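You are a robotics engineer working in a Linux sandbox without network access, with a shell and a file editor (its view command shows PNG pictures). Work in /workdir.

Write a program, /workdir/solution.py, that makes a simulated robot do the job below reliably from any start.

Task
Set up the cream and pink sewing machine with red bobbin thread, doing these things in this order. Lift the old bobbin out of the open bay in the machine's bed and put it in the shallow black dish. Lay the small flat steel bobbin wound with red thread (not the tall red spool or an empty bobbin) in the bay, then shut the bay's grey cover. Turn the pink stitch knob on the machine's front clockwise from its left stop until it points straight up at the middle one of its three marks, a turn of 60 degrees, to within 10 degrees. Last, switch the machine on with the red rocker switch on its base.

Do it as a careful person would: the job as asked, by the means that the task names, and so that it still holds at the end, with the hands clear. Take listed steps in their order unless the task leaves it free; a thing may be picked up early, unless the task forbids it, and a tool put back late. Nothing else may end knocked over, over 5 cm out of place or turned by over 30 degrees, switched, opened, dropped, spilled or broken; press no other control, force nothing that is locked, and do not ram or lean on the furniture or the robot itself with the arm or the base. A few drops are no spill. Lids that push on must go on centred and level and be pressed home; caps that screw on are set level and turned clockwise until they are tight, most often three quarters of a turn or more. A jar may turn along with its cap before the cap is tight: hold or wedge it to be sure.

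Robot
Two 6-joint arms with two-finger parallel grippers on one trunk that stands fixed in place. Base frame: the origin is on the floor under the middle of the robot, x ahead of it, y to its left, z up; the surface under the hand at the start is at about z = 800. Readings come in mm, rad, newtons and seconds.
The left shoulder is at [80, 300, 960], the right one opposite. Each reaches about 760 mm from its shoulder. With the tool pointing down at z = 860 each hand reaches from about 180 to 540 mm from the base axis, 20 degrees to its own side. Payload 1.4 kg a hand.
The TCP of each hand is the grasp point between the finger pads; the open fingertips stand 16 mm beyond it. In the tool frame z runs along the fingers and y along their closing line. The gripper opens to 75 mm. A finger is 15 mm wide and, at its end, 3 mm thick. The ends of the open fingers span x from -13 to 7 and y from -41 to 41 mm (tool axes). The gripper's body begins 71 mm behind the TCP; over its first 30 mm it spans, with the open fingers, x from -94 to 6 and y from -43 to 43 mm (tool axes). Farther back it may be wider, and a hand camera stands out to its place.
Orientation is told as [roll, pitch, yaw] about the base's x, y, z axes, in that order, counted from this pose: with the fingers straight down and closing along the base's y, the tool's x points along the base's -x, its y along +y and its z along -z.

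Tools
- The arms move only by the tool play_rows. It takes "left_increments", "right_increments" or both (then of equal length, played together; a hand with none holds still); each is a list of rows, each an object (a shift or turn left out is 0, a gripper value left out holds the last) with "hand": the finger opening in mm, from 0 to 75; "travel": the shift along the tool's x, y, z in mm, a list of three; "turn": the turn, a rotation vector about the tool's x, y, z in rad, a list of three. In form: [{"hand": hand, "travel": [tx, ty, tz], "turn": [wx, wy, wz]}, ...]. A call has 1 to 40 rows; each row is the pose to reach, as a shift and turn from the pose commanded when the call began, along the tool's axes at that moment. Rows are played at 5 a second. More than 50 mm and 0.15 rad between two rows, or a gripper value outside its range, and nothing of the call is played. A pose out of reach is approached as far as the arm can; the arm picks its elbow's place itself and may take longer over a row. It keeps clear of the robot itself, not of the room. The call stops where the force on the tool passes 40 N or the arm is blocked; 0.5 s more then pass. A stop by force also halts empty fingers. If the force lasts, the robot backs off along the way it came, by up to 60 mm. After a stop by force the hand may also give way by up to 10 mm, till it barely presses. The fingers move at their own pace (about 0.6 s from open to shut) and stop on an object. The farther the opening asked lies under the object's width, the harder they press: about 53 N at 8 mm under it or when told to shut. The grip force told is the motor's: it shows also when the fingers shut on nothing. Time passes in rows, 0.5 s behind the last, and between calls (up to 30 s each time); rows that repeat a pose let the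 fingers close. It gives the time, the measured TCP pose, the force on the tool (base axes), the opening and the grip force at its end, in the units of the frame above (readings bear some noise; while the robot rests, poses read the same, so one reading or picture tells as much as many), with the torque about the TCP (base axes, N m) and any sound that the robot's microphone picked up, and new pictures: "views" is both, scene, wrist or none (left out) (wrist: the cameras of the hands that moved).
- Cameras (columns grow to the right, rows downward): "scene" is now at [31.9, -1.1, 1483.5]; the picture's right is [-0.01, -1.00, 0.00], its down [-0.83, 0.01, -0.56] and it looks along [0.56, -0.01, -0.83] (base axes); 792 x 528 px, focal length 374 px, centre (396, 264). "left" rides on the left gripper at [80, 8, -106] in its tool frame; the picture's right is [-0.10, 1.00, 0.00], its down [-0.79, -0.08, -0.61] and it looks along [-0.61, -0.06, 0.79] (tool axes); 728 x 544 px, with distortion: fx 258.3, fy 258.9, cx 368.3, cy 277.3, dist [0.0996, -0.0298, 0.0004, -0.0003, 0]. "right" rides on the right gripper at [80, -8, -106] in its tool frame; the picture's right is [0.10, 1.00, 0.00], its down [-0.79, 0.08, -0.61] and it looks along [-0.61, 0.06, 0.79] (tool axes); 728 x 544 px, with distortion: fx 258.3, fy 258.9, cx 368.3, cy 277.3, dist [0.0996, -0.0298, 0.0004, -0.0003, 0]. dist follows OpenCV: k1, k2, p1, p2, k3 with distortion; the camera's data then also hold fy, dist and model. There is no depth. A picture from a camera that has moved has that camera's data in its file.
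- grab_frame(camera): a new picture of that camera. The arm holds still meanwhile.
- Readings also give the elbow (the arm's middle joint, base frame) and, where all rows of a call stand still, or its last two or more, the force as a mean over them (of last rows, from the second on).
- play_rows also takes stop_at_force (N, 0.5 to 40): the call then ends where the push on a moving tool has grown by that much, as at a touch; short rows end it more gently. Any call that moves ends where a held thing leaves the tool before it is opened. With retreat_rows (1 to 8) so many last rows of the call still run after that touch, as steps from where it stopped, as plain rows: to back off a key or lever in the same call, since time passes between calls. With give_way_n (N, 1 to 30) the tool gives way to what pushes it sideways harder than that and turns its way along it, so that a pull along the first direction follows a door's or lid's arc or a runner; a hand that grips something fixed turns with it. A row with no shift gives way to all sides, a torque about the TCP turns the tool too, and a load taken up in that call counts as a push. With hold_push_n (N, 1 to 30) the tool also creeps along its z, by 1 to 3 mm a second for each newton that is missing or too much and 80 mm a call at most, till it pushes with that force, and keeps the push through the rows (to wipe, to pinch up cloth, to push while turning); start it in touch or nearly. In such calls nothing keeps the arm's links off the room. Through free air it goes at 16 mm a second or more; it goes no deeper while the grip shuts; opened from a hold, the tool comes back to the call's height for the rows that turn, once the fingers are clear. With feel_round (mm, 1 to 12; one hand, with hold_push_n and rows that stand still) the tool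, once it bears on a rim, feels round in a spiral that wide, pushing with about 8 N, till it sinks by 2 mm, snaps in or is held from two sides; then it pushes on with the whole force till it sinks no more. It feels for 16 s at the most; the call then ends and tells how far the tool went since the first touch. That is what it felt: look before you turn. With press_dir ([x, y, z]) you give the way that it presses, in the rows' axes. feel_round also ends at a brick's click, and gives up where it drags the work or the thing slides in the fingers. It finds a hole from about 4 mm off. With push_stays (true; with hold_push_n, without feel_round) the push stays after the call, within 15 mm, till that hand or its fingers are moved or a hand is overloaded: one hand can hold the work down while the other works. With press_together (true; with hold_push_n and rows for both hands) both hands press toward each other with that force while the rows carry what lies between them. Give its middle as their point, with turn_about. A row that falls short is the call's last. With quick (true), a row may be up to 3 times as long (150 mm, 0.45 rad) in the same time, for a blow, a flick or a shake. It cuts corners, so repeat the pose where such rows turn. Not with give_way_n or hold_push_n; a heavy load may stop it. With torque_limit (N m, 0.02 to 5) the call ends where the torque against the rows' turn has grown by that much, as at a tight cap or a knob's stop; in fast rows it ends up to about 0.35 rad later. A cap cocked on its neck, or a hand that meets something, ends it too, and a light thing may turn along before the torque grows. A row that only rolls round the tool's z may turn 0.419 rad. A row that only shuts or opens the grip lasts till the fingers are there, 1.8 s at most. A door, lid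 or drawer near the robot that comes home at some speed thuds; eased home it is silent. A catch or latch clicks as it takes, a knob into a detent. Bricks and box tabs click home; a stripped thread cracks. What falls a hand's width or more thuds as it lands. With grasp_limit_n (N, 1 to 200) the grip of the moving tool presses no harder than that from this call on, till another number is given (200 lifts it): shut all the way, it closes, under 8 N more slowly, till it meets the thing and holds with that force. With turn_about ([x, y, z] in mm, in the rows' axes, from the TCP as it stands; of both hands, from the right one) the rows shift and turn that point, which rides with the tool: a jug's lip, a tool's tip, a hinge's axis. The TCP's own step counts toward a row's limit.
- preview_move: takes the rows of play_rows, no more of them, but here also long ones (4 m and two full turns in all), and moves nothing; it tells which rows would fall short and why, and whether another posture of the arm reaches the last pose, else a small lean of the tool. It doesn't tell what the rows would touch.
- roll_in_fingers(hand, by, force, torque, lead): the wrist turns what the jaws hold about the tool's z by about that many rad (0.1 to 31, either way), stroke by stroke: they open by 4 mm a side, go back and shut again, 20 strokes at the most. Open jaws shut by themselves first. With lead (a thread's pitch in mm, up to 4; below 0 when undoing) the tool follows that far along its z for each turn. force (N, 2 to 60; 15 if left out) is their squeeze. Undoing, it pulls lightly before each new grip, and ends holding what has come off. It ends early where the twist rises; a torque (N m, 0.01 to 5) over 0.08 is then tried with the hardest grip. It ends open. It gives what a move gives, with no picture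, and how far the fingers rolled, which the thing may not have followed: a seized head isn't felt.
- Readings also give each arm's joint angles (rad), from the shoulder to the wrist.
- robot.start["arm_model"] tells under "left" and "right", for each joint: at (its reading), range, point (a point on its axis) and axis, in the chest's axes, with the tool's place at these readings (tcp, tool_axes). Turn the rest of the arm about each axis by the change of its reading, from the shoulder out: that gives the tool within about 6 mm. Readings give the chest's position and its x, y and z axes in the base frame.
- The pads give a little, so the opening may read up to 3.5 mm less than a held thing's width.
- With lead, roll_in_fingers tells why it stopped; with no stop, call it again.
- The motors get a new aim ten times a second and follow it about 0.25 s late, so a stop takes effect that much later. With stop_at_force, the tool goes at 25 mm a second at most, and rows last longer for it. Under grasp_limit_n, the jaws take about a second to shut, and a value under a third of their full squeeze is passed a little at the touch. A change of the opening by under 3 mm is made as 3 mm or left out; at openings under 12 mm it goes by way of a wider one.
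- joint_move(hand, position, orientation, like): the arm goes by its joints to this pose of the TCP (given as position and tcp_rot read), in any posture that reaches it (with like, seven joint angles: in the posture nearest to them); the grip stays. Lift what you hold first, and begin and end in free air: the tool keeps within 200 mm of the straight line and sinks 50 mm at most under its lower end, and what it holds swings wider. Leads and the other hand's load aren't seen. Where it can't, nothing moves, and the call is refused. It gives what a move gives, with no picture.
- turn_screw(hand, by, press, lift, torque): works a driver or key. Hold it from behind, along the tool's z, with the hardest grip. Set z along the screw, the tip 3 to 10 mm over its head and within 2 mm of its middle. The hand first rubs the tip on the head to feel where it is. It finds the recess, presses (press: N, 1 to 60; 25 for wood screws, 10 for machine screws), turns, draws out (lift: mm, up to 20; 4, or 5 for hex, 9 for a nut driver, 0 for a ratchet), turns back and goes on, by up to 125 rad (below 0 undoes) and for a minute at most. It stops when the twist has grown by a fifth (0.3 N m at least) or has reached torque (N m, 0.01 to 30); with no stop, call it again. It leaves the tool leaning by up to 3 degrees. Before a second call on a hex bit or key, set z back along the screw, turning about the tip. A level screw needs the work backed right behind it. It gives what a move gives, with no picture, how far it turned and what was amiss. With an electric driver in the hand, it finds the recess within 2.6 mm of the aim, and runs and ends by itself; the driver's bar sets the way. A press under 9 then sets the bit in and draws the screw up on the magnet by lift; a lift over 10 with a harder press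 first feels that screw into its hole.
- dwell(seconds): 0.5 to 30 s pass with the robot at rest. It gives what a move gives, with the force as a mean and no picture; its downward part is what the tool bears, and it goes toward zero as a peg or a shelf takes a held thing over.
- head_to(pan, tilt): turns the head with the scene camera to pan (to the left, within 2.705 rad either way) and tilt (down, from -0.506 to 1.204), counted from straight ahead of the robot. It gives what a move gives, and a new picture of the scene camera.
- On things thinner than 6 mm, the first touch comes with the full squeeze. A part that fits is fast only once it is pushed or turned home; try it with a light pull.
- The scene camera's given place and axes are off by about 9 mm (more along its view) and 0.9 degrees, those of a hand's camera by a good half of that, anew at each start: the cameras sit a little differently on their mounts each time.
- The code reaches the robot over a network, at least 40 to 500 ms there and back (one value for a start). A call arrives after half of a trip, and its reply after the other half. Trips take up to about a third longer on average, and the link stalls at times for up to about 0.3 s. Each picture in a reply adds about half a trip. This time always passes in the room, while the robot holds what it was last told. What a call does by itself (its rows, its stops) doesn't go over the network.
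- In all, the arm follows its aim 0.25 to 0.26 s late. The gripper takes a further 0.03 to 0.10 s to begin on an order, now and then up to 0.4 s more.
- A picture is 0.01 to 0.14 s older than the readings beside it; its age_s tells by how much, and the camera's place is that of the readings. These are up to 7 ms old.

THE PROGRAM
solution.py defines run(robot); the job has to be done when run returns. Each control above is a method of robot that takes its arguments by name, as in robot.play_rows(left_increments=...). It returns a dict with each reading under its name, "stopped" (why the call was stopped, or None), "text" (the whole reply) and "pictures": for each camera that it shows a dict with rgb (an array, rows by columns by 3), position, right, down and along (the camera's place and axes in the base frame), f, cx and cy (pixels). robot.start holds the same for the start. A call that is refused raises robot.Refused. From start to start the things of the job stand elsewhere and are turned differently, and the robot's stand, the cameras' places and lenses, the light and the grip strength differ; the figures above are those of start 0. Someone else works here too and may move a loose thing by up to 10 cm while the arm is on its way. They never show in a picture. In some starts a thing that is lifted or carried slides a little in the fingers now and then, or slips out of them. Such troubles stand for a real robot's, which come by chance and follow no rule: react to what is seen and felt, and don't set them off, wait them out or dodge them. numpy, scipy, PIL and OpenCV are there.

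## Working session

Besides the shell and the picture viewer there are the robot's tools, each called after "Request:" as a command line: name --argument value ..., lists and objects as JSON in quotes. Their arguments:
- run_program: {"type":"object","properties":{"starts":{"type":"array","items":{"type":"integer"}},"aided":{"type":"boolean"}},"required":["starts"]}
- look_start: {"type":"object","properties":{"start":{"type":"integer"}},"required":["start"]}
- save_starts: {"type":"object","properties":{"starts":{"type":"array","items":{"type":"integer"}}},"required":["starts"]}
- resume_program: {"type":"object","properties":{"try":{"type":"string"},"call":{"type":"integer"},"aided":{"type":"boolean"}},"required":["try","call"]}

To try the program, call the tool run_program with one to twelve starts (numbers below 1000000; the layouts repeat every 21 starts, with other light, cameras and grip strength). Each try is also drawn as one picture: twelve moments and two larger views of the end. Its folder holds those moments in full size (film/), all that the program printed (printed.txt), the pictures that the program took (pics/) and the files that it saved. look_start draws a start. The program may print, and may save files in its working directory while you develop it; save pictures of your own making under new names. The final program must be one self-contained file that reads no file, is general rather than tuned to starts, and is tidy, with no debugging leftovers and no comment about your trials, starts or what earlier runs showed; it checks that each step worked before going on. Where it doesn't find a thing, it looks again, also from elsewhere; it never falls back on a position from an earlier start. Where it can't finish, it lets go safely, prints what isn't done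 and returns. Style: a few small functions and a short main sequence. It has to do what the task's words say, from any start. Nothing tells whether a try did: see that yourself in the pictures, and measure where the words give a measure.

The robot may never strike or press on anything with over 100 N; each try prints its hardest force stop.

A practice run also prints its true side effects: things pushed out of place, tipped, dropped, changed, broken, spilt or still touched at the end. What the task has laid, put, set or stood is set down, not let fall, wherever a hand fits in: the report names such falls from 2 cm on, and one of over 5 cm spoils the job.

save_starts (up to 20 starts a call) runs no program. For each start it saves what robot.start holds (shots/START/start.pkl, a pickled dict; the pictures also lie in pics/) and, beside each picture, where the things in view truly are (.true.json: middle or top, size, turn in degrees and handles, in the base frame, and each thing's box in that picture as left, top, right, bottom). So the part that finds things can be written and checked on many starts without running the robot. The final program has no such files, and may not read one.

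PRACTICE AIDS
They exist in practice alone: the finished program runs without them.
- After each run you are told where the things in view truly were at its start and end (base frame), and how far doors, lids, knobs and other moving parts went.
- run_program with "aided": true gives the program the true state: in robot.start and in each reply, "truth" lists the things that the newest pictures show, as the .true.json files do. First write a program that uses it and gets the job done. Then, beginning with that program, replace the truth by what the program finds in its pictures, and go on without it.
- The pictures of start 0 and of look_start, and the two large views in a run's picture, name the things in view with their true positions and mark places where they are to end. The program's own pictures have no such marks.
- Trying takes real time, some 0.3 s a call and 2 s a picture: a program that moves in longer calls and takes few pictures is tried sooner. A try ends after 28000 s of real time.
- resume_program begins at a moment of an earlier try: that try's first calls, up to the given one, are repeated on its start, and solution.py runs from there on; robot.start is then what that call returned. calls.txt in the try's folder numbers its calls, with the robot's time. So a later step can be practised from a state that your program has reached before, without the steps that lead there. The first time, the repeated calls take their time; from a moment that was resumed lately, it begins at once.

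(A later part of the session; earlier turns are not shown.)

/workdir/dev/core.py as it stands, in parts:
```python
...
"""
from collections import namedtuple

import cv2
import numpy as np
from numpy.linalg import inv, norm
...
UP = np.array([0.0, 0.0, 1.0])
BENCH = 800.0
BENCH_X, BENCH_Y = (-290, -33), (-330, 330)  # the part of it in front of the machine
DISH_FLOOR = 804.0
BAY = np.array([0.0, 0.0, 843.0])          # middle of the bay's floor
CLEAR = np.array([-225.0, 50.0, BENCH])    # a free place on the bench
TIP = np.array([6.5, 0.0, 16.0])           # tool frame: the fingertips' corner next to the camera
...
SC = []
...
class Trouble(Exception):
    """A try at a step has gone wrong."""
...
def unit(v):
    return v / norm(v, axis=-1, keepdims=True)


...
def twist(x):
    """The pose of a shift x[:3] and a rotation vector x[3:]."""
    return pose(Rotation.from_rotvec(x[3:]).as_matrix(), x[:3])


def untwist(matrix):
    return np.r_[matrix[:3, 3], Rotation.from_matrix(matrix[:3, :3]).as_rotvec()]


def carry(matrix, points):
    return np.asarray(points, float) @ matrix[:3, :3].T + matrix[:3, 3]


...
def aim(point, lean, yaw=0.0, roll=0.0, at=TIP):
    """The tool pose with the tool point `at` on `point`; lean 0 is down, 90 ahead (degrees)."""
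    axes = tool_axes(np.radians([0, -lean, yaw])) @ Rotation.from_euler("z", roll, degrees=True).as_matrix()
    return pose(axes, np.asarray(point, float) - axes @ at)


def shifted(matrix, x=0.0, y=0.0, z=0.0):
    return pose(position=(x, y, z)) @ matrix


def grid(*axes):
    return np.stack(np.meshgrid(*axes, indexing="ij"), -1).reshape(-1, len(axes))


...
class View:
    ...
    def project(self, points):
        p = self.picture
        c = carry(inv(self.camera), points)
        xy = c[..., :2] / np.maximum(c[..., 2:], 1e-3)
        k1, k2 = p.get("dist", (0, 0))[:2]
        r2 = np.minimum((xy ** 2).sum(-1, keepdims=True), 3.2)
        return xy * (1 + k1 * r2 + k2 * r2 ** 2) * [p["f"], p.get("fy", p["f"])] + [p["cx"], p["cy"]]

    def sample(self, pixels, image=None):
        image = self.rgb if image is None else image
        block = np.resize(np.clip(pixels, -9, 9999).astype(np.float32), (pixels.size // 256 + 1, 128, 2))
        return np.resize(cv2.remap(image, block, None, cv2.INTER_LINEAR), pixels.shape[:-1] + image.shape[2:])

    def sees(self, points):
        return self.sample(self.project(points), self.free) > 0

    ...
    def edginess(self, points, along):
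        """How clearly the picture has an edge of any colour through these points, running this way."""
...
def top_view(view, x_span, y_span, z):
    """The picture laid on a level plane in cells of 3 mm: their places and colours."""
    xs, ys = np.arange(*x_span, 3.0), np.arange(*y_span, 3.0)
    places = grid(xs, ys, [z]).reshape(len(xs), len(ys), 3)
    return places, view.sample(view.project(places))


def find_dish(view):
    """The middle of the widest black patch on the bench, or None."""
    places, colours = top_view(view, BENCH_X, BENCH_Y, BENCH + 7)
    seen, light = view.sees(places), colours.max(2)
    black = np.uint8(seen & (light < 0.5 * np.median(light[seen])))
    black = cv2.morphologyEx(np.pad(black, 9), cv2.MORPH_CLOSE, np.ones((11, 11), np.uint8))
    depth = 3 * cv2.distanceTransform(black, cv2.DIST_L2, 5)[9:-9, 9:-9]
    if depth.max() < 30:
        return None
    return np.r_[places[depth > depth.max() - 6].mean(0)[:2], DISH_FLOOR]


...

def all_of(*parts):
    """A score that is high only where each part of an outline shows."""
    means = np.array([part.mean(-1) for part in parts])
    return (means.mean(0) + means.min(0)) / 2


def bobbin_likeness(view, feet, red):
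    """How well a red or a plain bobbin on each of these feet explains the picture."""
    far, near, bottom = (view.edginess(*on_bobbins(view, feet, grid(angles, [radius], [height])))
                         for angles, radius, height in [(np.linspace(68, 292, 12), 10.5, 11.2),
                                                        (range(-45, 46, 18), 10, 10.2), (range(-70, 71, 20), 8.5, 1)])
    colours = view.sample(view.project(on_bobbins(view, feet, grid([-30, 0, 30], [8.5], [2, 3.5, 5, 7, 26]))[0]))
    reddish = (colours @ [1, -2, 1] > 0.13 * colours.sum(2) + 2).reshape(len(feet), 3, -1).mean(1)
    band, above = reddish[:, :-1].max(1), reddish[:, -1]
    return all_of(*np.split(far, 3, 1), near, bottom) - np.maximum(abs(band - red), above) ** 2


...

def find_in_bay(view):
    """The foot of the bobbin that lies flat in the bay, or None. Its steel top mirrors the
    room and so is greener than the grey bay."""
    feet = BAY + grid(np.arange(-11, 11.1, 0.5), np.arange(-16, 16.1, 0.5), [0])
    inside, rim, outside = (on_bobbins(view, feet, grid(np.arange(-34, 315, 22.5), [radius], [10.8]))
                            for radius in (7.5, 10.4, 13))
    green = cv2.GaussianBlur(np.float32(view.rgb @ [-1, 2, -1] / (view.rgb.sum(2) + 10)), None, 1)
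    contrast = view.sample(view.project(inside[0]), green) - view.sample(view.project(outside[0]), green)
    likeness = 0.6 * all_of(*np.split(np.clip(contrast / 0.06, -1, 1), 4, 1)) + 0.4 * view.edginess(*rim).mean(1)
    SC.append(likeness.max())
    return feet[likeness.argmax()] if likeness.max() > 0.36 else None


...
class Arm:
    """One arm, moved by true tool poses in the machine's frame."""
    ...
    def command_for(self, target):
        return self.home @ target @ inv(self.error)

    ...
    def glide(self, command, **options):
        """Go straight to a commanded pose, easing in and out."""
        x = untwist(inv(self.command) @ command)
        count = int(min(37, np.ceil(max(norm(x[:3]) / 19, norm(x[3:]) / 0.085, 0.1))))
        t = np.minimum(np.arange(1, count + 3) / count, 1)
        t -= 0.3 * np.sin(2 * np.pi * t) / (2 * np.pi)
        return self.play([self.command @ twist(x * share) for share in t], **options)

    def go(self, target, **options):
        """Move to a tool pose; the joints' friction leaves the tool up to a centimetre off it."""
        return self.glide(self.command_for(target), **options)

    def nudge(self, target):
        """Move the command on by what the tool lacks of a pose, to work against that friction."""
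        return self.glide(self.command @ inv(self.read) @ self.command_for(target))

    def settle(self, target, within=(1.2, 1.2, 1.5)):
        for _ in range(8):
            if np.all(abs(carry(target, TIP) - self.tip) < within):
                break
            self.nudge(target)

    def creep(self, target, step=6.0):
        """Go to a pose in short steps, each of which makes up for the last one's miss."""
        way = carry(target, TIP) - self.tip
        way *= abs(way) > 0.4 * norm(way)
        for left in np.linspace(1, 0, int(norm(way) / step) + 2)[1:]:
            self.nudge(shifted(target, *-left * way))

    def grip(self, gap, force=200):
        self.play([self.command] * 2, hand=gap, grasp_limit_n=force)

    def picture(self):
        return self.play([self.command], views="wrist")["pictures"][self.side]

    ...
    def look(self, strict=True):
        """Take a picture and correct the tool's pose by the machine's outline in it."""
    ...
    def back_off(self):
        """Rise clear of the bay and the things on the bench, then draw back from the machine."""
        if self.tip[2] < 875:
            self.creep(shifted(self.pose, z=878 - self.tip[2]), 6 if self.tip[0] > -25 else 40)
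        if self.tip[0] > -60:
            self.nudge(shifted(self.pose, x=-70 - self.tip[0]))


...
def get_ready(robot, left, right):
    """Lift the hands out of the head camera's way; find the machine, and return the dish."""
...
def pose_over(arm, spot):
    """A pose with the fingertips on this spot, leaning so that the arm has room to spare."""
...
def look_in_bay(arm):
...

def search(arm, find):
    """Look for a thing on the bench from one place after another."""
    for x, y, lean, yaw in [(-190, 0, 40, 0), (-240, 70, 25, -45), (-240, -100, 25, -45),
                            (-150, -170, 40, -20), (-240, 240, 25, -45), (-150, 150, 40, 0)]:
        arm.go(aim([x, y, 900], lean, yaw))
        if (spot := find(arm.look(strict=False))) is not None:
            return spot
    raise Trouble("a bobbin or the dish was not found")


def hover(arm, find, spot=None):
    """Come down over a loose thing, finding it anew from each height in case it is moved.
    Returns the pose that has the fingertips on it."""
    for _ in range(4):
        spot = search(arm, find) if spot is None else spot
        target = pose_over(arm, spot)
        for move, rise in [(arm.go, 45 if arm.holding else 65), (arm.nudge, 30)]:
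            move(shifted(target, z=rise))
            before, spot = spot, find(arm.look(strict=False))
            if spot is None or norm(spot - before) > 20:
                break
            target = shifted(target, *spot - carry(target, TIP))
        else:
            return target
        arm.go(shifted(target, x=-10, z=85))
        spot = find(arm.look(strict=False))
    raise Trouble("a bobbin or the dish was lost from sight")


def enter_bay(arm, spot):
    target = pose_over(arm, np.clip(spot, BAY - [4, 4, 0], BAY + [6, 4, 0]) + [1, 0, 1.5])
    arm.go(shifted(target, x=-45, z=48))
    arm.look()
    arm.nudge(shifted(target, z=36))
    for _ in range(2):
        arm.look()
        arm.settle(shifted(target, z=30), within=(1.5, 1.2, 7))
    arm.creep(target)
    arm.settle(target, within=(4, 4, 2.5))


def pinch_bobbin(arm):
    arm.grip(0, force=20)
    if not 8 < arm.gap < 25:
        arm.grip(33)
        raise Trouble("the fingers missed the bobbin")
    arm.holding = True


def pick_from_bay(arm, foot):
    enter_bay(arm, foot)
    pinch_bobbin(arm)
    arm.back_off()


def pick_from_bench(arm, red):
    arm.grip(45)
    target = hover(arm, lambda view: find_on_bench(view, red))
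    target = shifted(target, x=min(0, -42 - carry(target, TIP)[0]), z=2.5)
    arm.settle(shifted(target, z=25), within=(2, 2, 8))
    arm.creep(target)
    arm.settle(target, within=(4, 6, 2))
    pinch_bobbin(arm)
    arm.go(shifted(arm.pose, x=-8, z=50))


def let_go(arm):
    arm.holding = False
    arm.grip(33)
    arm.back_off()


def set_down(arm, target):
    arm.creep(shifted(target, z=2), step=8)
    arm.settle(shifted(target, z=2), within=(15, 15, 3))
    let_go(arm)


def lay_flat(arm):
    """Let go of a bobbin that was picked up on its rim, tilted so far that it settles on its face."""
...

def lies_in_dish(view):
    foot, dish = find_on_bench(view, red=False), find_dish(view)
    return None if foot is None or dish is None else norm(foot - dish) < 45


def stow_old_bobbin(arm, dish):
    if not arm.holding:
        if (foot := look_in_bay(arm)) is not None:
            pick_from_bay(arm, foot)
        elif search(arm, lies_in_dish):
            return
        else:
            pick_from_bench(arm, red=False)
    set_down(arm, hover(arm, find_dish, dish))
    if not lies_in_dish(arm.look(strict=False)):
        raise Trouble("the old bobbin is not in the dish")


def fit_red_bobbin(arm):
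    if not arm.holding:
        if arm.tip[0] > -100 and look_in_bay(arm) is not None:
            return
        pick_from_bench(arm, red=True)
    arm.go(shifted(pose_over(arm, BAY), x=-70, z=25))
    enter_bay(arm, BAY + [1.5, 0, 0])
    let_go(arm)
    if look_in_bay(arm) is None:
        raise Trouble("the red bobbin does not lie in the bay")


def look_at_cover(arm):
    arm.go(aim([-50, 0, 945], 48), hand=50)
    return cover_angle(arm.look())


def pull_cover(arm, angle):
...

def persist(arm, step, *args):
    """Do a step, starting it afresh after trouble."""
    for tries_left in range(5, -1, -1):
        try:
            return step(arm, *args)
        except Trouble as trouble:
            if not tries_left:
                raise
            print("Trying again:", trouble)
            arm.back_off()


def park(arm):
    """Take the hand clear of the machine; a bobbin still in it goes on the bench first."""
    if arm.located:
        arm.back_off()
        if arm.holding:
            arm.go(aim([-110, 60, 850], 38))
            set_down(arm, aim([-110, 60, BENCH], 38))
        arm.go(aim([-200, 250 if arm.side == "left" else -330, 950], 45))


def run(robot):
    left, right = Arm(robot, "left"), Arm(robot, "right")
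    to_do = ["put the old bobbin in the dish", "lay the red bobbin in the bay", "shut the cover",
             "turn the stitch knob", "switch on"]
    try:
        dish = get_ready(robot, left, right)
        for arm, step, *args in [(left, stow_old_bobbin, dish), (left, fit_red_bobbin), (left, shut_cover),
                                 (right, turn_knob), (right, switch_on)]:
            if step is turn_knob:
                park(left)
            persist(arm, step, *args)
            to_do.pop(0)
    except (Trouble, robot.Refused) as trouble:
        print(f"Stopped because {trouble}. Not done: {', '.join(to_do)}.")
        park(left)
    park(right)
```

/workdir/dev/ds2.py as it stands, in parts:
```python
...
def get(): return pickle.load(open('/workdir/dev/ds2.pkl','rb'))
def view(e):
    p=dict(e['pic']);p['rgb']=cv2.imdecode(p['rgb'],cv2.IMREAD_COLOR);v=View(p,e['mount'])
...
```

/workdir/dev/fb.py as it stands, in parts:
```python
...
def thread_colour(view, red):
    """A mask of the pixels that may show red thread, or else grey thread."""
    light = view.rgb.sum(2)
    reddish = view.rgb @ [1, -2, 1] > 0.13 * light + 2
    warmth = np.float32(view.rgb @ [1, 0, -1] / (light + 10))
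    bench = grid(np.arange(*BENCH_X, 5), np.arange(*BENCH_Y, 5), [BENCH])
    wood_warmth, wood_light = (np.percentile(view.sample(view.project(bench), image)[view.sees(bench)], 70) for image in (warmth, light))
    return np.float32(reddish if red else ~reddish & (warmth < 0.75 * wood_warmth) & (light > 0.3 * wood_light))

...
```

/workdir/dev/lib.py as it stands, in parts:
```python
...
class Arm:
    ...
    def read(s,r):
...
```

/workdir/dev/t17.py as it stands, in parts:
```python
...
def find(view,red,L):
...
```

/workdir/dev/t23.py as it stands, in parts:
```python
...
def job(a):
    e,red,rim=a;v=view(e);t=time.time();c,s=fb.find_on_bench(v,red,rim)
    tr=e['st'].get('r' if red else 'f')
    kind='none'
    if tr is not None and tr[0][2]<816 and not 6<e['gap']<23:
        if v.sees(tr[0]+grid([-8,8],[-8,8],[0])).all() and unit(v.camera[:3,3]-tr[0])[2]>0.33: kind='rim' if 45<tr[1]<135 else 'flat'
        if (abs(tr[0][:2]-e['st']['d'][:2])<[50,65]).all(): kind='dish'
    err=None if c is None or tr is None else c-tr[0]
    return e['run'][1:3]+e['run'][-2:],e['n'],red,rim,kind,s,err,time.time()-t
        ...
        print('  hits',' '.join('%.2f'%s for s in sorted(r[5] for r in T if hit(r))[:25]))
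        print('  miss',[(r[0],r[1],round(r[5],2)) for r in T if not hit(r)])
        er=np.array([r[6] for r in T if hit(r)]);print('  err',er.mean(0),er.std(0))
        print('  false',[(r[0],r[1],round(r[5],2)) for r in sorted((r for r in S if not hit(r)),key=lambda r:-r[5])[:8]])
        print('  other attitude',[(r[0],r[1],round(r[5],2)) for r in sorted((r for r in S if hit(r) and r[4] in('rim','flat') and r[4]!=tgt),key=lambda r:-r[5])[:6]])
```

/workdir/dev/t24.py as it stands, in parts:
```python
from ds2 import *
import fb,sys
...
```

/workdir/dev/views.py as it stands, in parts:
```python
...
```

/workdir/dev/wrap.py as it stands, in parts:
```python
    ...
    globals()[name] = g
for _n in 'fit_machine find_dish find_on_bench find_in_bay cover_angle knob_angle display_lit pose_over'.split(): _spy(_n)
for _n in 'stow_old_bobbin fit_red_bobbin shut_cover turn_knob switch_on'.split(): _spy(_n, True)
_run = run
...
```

View /workdir/dev/a.png

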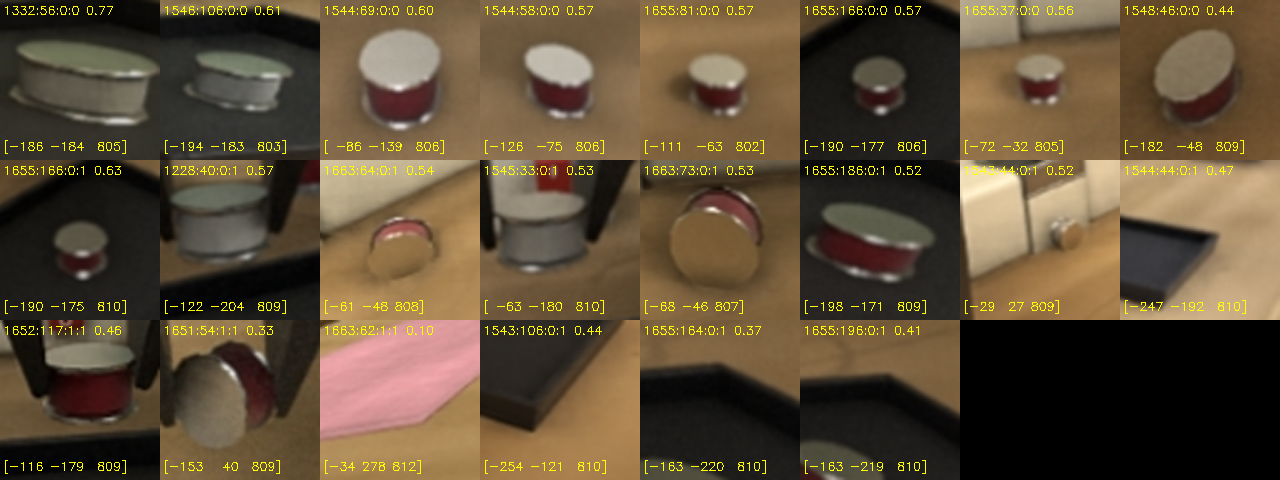

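```bash
cd /workdir/dev; python - <<'E'
s=open('fb.py').read()
def rep(a,b):
    global s
    assert s.count(a)==1,(a,s.count(a)); s=s.replace(a,b)
rep("    return np.float32(reddish if red else ~reddish & (warmth < 0.75 * wood_warmth) & (light > 0.3 * wood_light))",
"""    other = cv2.dilate(np.uint8(reddish) | cv2.erode(np.uint8(light < 0.35 * wood_light), np.ones((5, 5))), np.ones((11, 11)))
    return np.float32(reddish if red else (other == 0) & (warmth < 0.75 * wood_warmth))""")
open('fb.py','w').write(s)
s=open('t23.py').read()
rep("if not hit(r)),key","if not hit(r) and r[4] not in('dish','held')),key")
rep("    err=None","    if 6<e['gap']<23: kind='held'\n    err=None")
s=s.replace("round(r[5],2)","round(float(r[5]),2)")
open('t23.py','w').write(s)
E
time python t23.py 0 2; time python t23.py 1 3
```

```text
red true n 137 time 0.3
  hits 0.45 0.49 0.50 0.51 0.52 0.54 0.55 0.55 0.57 0.57 0.58 0.58 0.58 0.58 0.58 0.58 0.58 0.59 0.60 0.60 0.61 0.61 0.61 0.62 0.62
  miss []
  err [ 0.7 -0.  -1.9] [1.5 0.9 1. ]
  false [('1663', 66, 0.19), ('1651', 43, 0.12), ('1338', 46, 0.12), ('1651', 121, 0.11), ('1335', 49, 0.1), ('1651', 38, 0.09), ('1663', 64, 0.09), ('1663', 71, 0.07)]
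  other attitude []
plain true n 35 time 0.5
  hits 0.39 0.39 0.41 0.43 0.47 0.49 0.49 0.50 0.52 0.55 0.56 0.56 0.57 0.58 0.59 0.59 0.60 0.60 0.60 0.62 0.63 0.63 0.64 0.65 0.65
  miss []
  err [ 2.3 -0.2 -3.1] [1.1 0.5 0.7]
  false [('1226', 8, 0.32), ('1651', 71, 0.29), ('1335', 8, 0.24), ('1544', 63, 0.23), ('1544', 88, 0.22), ('1651', 8, 0.22), ('1544', 94, 0.22), ('1543', 44, 0.22)]
  other attitude [('1655', 196, 0.45), ('1544', 42, 0.19)]
red true n 15 time 0.6
  hits 0.51 0.54 0.57 0.57 0.59 0.62 0.62 0.63 0.66 0.66 0.66 0.69 0.70 0.72
  miss [('1663', 62, 0.1)]
  err [-2.6 -0.4 -0. ] [1.9 1.7 0.9]
  false [('1543', 40, 0.29), ('1547', 61, 0.29), ('1543', 91, 0.28), ('1545', 43, 0.27), ('1332', 48, 0.26), ('1547', 40, 0.23), ('1543', 76, 0.22), ('1547', 112, 0.21)]
  other attitude []
plain true n 22 time 2.7
  hits 0.34 0.36 0.45 0.46 0.46 0.50 0.52 0.53 0.55 0.55 0.55 0.56 0.61 0.63 0.65
  miss [('1543', 61, 0.48), ('1543', 97, 0.34), ('1543', 106, 0.44), ('1543', 112, 0.45), ('1544', 65, 0.46), ('1544', 88, 0.57), ('1655', 196, 0.37)]
  err [-4.2  0.8 -0.3] [2.9 1.8 1.2]
  false [('1544', 88, 0.57), ('1655', 40, 0.49), ('1543', 61, 0.48), ('1655', 13, 0.47), ('1544', 65, 0.46), ('1663', 39, 0.46), ('1543', 112, 0.45), ('1543', 106, 0.44)]
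  other attitude [('1548', 39, 0.48), ('1663', 263, 0.35), ('1652', 166, 0.28), ('1652', 180, 0.27), ('1652', 173, 0.26), ('1652', 158, 0.26)]
real	1m2.488s
user	2m1.210s
sys	0m2.577s

real	1m38.348s
user	3m7.487s
sys	0m4.602s
```

```bash
cd /workdir/dev; python t24.py 1544:88:0:1 1655:40:0:1 1543:61:0:1 1655:13:0:1 1544:65:0:1 1663:39:0:1 1543:112:0:1 1543:106:0:1 1543:97:0:1 1548:39:0:1 1543:36:0:1 1544:36:0:1 1543:40:0:1 1655:173:0:1 1655:175:0:1 1226:8:0:0
```

```text
(no output)
```

View /workdir/dev/a.png

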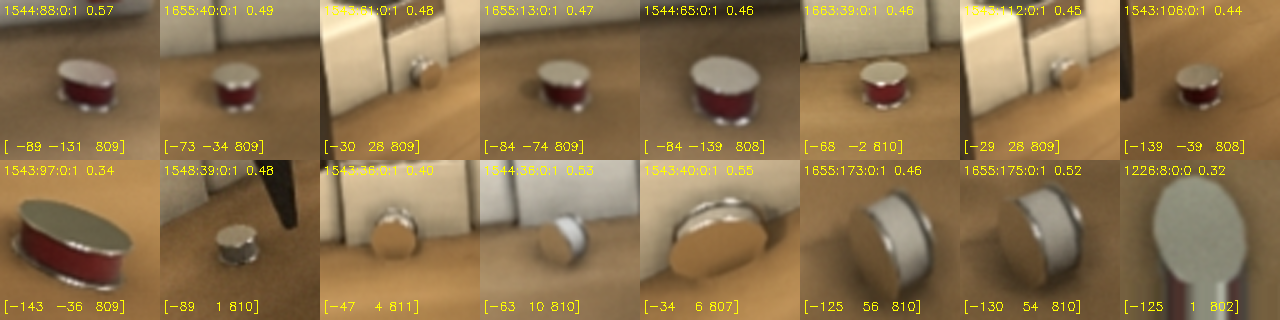

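```bash
cd /workdir/dev; cp core.py core_v5.py; python - <<'E'
import re
s=open('core.py').read()
def rep(a,b):
    global s
    assert s.count(a)==1,(a,s.count(a)); s=s.replace(a,b)
def cut(a,b,new):
    global s
    i=s.index(a);j=s.index(b,i) if b else len(s);s=s[:i]+new+s[j:]
rep("from collections import namedtuple\n","from collections import namedtuple\nfrom contextlib import suppress\nfrom itertools import chain\n")
cut("def find_dish(view):","def all_of(",'''def black_patches(view):
    """Places on the bench, how deep each lies in a black patch, and which of them are not black."""
    places, colours = top_view(view, BENCH_X, BENCH_Y, BENCH + 7)
    seen, light = view.sees(places), colours.max(2)
    black = seen & (light < 0.5 * np.median(light[seen])) if seen.any() else seen
    patches = cv2.morphologyEx(np.pad(np.uint8(black), 9), cv2.MORPH_CLOSE, np.ones((13, 13), np.uint8))
    return places, 3 * cv2.distanceTransform(patches, cv2.DIST_L2, 5)[9:-9, 9:-9], seen & ~black


def find_dish(view):
    """The middle of the widest black patch on the bench, or None."""
    places, depth, _ = black_patches(view)
    return np.r_[places[depth > depth.max() - 6].mean(0)[:2], DISH_FLOOR] if depth.max() > 30 else None


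def find_in_dish(view):
    """The place of a bright thing in the dish, or None."""
    places, depth, bright = black_patches(view)
    inside = bright & (depth > 12)
    SC.append(inside.sum())
    return places[inside].mean(0) if depth.max() > 30 and inside.sum() > 12 else None


def on_bobbins(view, middles, marks, axis=UP):
    """Points on bobbins, given by angle from the near side, radius and distance along the axis
    toward the camera; and the way round the bobbin at each."""
    angle, radius, height = marks.T[:, :, None]
    to_eye = view.camera[:3, 3] - middles[:, None]
    axis = axis * np.sign(to_eye @ axis + 1e-9)[..., None]
    side = unit(np.cross(axis, to_eye))
    outward = np.cross(side, axis) * np.cos(np.radians(angle)) + side * np.sin(np.radians(angle))
    return middles[:, None] + outward * radius + axis * height, np.cross(axis, outward)


''')
cut("def bobbin_likeness(","def find_in_bay(",'''def thread_pixels(view, red):
    """A mask of the pixels that may show red thread, or else grey thread."""
    light = view.rgb.sum(2)
    reddish = view.rgb @ [1, -2, 1] > 0.13 * light + 2
    if red:
        return np.float32(reddish)
    warmth = np.float32(view.rgb @ [1, 0, -1] / (light + 10))
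    bench = grid(np.arange(*BENCH_X, 5), np.arange(*BENCH_Y, 5), [BENCH])
    wood = np.percentile(view.sample(view.project(bench), np.dstack([warmth, light]))[view.sees(bench)], 70, axis=0)
    black = cv2.erode(np.uint8(light < 0.35 * wood[1]), np.ones((5, 5)))
    return np.float32((warmth < 0.75 * wood[0]) & (cv2.dilate(black | reddish, np.ones((23, 23))) == 0))


def bobbin_likeness(view, middles, axis, thread, red):
    """How well a bobbin in each of these places explains the picture. On its rim, its face
    mirrors the bench and hardly shows. Red above it speaks for the tall spool."""
    far, near, bottom = (view.edginess(*on_bobbins(view, middles, grid(angles, [radius], [height]), axis))
                         for angles, radius, height in [(np.linspace(68, 292, 12), 10.5, 5.5),
                                                        (range(-50, 51, 20), 10, 4.5), (range(-70, 71, 20), 8.5, -4.7)])
    if axis[2]:
        edges = all_of(*np.split(far, 3, 1), near, bottom)
    else:
        edges = 0.7 * all_of(*np.split(near, 2, 1), *np.split(bottom, 2, 1)) + 0.3 * far.mean(1)
    band, _ = on_bobbins(view, middles, grid([-30, 0, 30], [8.5], [-3.7, -2.2, -0.7, 1.3]), axis)
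    wound = view.sample(view.project(band), thread).reshape(len(middles), 3, -1).mean(1).max(1)
    above = view.sample(view.project(middles + 24 * UP), thread) * red
    return edges - np.maximum(1 - wound, above) ** 2


def find_on_bench(view, red, on_rim):
    """The foot of the red or the grey bobbin, lying flat or standing on its rim, or None."""
    axes = [np.array([np.cos(a), np.sin(a), 0]) for a in np.radians(range(0, 180, 15))] if on_rim else [UP]
    height = 10.5 if on_rim else 5.0
    middles = grid(np.arange(*BENCH_X, 1.5), np.arange(*BENCH_Y, 1.5), [BENCH + height + 0.7])
    thread = thread_pixels(view, red)
    near_thread = view.sample(view.project(middles), cv2.dilate(thread, np.ones((15, 15)))) > 0
    middles = middles[near_thread & view.sees(middles) & (unit(view.camera[:3, 3] - middles)[:, 2] > 0.3)]
    if not len(middles):
        return None
    scores = np.array([bobbin_likeness(view, middles, axis, thread, red) for axis in axes])
    best = (0.35, None)
    for _ in range(4):
        i, j = np.unravel_index(scores.argmax(), scores.shape)
        scores[:, norm(middles - middles[j], axis=1) < 6] = -1
        ray = unit(middles[j] - view.camera[:3, 3])
        across = unit(np.cross(ray, UP))
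        shifts = grid(np.arange(-14, 15), *[np.arange(-2, 2.1, 0.4)] * 2) @ [ray, across, np.cross(across, ray)]
        likeness = bobbin_likeness(view, middles[j] + shifts, axes[i], thread, red) - 0.002 * shifts[:, 2] ** 2
        if likeness.max() > best[0]:
            best = (likeness.max(), middles[j] + np.average(shifts, 0, np.exp(40 * likeness)) - height * UP)
    SC.append(best[0])
    return best[1]


''')
cut('''    def nudge(self, target):''','''    def settle(''','''    def nudge(self, target):
        """Move to a pose, aiming past it by as much as the tool now lags, to make up for that friction."""
        lag = untwist(inv(self.read) @ self.command)
        return self.glide(self.command_for(target) @ twist(lag * 25 / max(norm(lag[:3]), 25)))

''')
cut("def search(arm, find):","def enter_bay(",'''def search(arm, find):
    """Look for a thing on the bench from one place after another, yielding each sighting."""
    for x, y, lean, yaw in [(-190, 0, 40, 0), (-240, 70, 25, -45), (-240, -100, 25, -45),
                            (-150, -170, 40, -20), (-240, 240, 25, -45), (-150, 150, 40, 0)]:
        arm.go(aim([x, y, 900], lean, yaw))
        if (spot := find(arm.look(strict=False))) is not None:
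            yield spot


def hover(arm, find, first=None):
    """Come down over a loose thing, finding it anew from each height in case it is moved.
    Returns the pose that has the fingertips on it, or None."""
    for spot in chain([first], search(arm, find)):
        for _ in range(3):
            if spot is None:
                break
            target = pose_over(arm, spot)
            for move, rise in [(arm.go, 45 if arm.holding else 65), (arm.nudge, 32)]:
                move(shifted(target, z=rise))
                before, spot = spot, find(arm.look(strict=False))
                if spot is None or norm(spot - before) > 20:
                    break
                target = shifted(target, *spot - carry(target, TIP))
            else:
                return target
            arm.go(shifted(target, x=-10, z=85))
            spot = find(arm.look(strict=False))
    return None


''')
cut("def pick_from_bench(","def let_go(",'''def pick_from_bench(arm, target):
    target = shifted(target, x=min(0, -42 - carry(target, TIP)[0]), z=2.5)
    arm.settle(shifted(target, z=27), within=(2, 2, 8))
    arm.creep(target)
    arm.settle(target, within=(4, 6, 2))
    pinch_bobbin(arm)
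    arm.go(shifted(arm.pose, x=-8, z=50))


def fetch(arm, red):
    """Pick up a bobbin that does not lie flat in the bay. Returns whether it lay flat on the bench."""
    arm.grip(45)
    for on_rim in (False, True):
        if (target := hover(arm, lambda view: find_on_bench(view, red, on_rim))) is not None:
            pick_from_bench(arm, target)
            return not on_rim
    look_in_bay(arm)
    pick_from_bay(arm, BAY)                    # all that is left is that it stands askew in there
    return False


''')
cut("def lies_in_dish(","def look_at_cover(",'''def stow_old_bobbin(arm, dish):
    if not arm.holding:
        if (foot := look_in_bay(arm)) is not None:
            pick_from_bay(arm, foot)
        elif next(search(arm, find_in_dish), None) is not None:
            return
        else:
            fetch(arm, red=False)
    if (target := hover(arm, find_dish, dish)) is None:
        raise Trouble("the dish was not found")
    set_down(arm, target)
    if find_in_dish(arm.look(strict=False)) is None:
        raise Trouble("the old bobbin is not in the dish")


def fit_red_bobbin(arm):
    if not arm.holding:
        if look_in_bay(arm) is not None:
            return
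        if not fetch(arm, red=True):
            lay_flat(arm)
            raise Trouble("the red bobbin had to be laid flat first")
    arm.go(shifted(pose_over(arm, BAY), x=-70, z=25))
    enter_bay(arm, BAY + [1.5, 0, 0])
    let_go(arm)
    if look_in_bay(arm) is None:
        raise Trouble("the red bobbin does not lie in the bay")


''')
cut("def persist(",None,'''def park(arm):
    """Take the hand clear of the machine; a bobbin still in it goes on the bench first."""
    if arm.located:
        arm.back_off()
        if arm.holding:
            arm.go(aim(CLEAR + 50 * UP, 25))
            set_down(arm, aim(CLEAR, 25))
        arm.go(aim([-200, 250 if arm.side == "left" else -330, 950], 45))


def persist(step, arm, *args):
    """Do a step, starting it afresh after trouble."""
    for tries_left in range(7, -1, -1):
        try:
            return step(arm, *args)
        except Trouble as trouble:
            if not tries_left:
                raise
            print("Trying again:", trouble)
            with suppress(Trouble):
                arm.back_off()


def run(robot):
    left, right = Arm(robot, "left"), Arm(robot, "right")
    to_do = ["put the old bobbin in the dish", "lay the red bobbin in the bay", "shut the cover",
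             "clear the left hand", "turn the stitch knob", "switch on", "clear the right hand"]
    try:
        dish = get_ready(robot, left, right)
        for step in [(stow_old_bobbin, left, dish), (fit_red_bobbin, left), (shut_cover, left), (park, left),
                     (turn_knob, right), (switch_on, right), (park, right)]:
            persist(*step)
            to_do.pop(0)
    except (Trouble, robot.Refused) as trouble:
        print(f"Stopped because {trouble}. Not done: {', '.join(to_do)}.")
        for arm in (left, right):
            with suppress(Trouble, robot.Refused):
                park(arm)
''')
rep('''    feet = BAY + grid(np.arange(-11, 11.1, 0.5), np.arange(-16, 16.1, 0.5), [0])''','''    feet = BAY + grid(np.arange(-11, 11.1, 0.5), np.arange(-16, 16.1, 0.5), [0])''')
open('core.py','w').write(s)
s=open('wrap.py').read()
rep("fit_machine find_dish find_on_bench","fit_machine find_dish find_in_dish find_on_bench")
rep("'stow_old_bobbin fit_red_bobbin shut","'stow_old_bobbin fit_red_bobbin lay_flat shut")
open('wrap.py','w').write(s)
E
cat > t25.py <<'E'
from ds2 import *
import core
R=[]
for e in get():
    if 6<e['gap']<23: continue
    v=view(e);d=e['st']['d'];inn=[k for k in 'rf' if k in e['st'] and e['st'][k][0][2]<817 and (abs(e['st'][k][0][:2]-d[:2])<[50,65]).all()]
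    r=find_in_dish(v);n=SC.pop();f=find_dish(v)
    vis=[k for k in inn if v.sees(e['st'][k][0]+grid([-8,8],[-8,8],[0])).all()]
    R.append((e['run'][1:3]+e['run'][-2:],e['n'],bool(inn),bool(vis),int(n),r is not None,f is not None,norm(v.camera[:2,3]-d[:2]-[-140,0])<45))
print('empty',len([r for r in R if not r[2]]),sorted([(r[4],r[0],r[1],r[6]) for r in R if not r[2]])[::-1][:10])
print('full, over the dish',sorted([(r[4],r[0],r[1],r[5]) for r in R if r[3] and r[7]])[:10])
print('full, visible',len([r for r in R if r[3]]),sum(r[5] for r in R if r[3]))
print([(r[1],r[3],r[4],r[5]) for r in R if r[0]=='1547' and r[2]][:14])
E
python t25.py
```

```text
empty 175 [(0, '1663', 148, False), (0, '1663', 146, False), (0, '1663', 143, True), (0, '1663', 140, True), (0, '1663', 127, False), (0, '1663', 125, False), (0, '1663', 122, True), (0, '1663', 119, True), (0, '1663', 104, True), (0, '1663', 102, True)]
full, over the dish [(58, '1341', 53, True), (58, '1350', 45, True), (61, '1340', 44, True), (63, '1334', 45, True), (64, '1222', 44, True), (65, '1226', 45, True), (65, '1227', 43, True), (65, '1228', 48, True), (67, '1224', 46, True), (67, '1230', 44, True)]
full, visible 73 73
[(36, False, 0, False), (40, False, 0, False), (42, False, 0, False), (44, True, 35, True), (46, False, 12, False), (48, False, 0, False), (50, False, 0, False), (53, False, 0, False), (57, False, 0, False), (59, False, 0, False), (61, True, 37, True), (63, False, 7, False), (65, False, 0, False), (67, False, 0, False)]
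```

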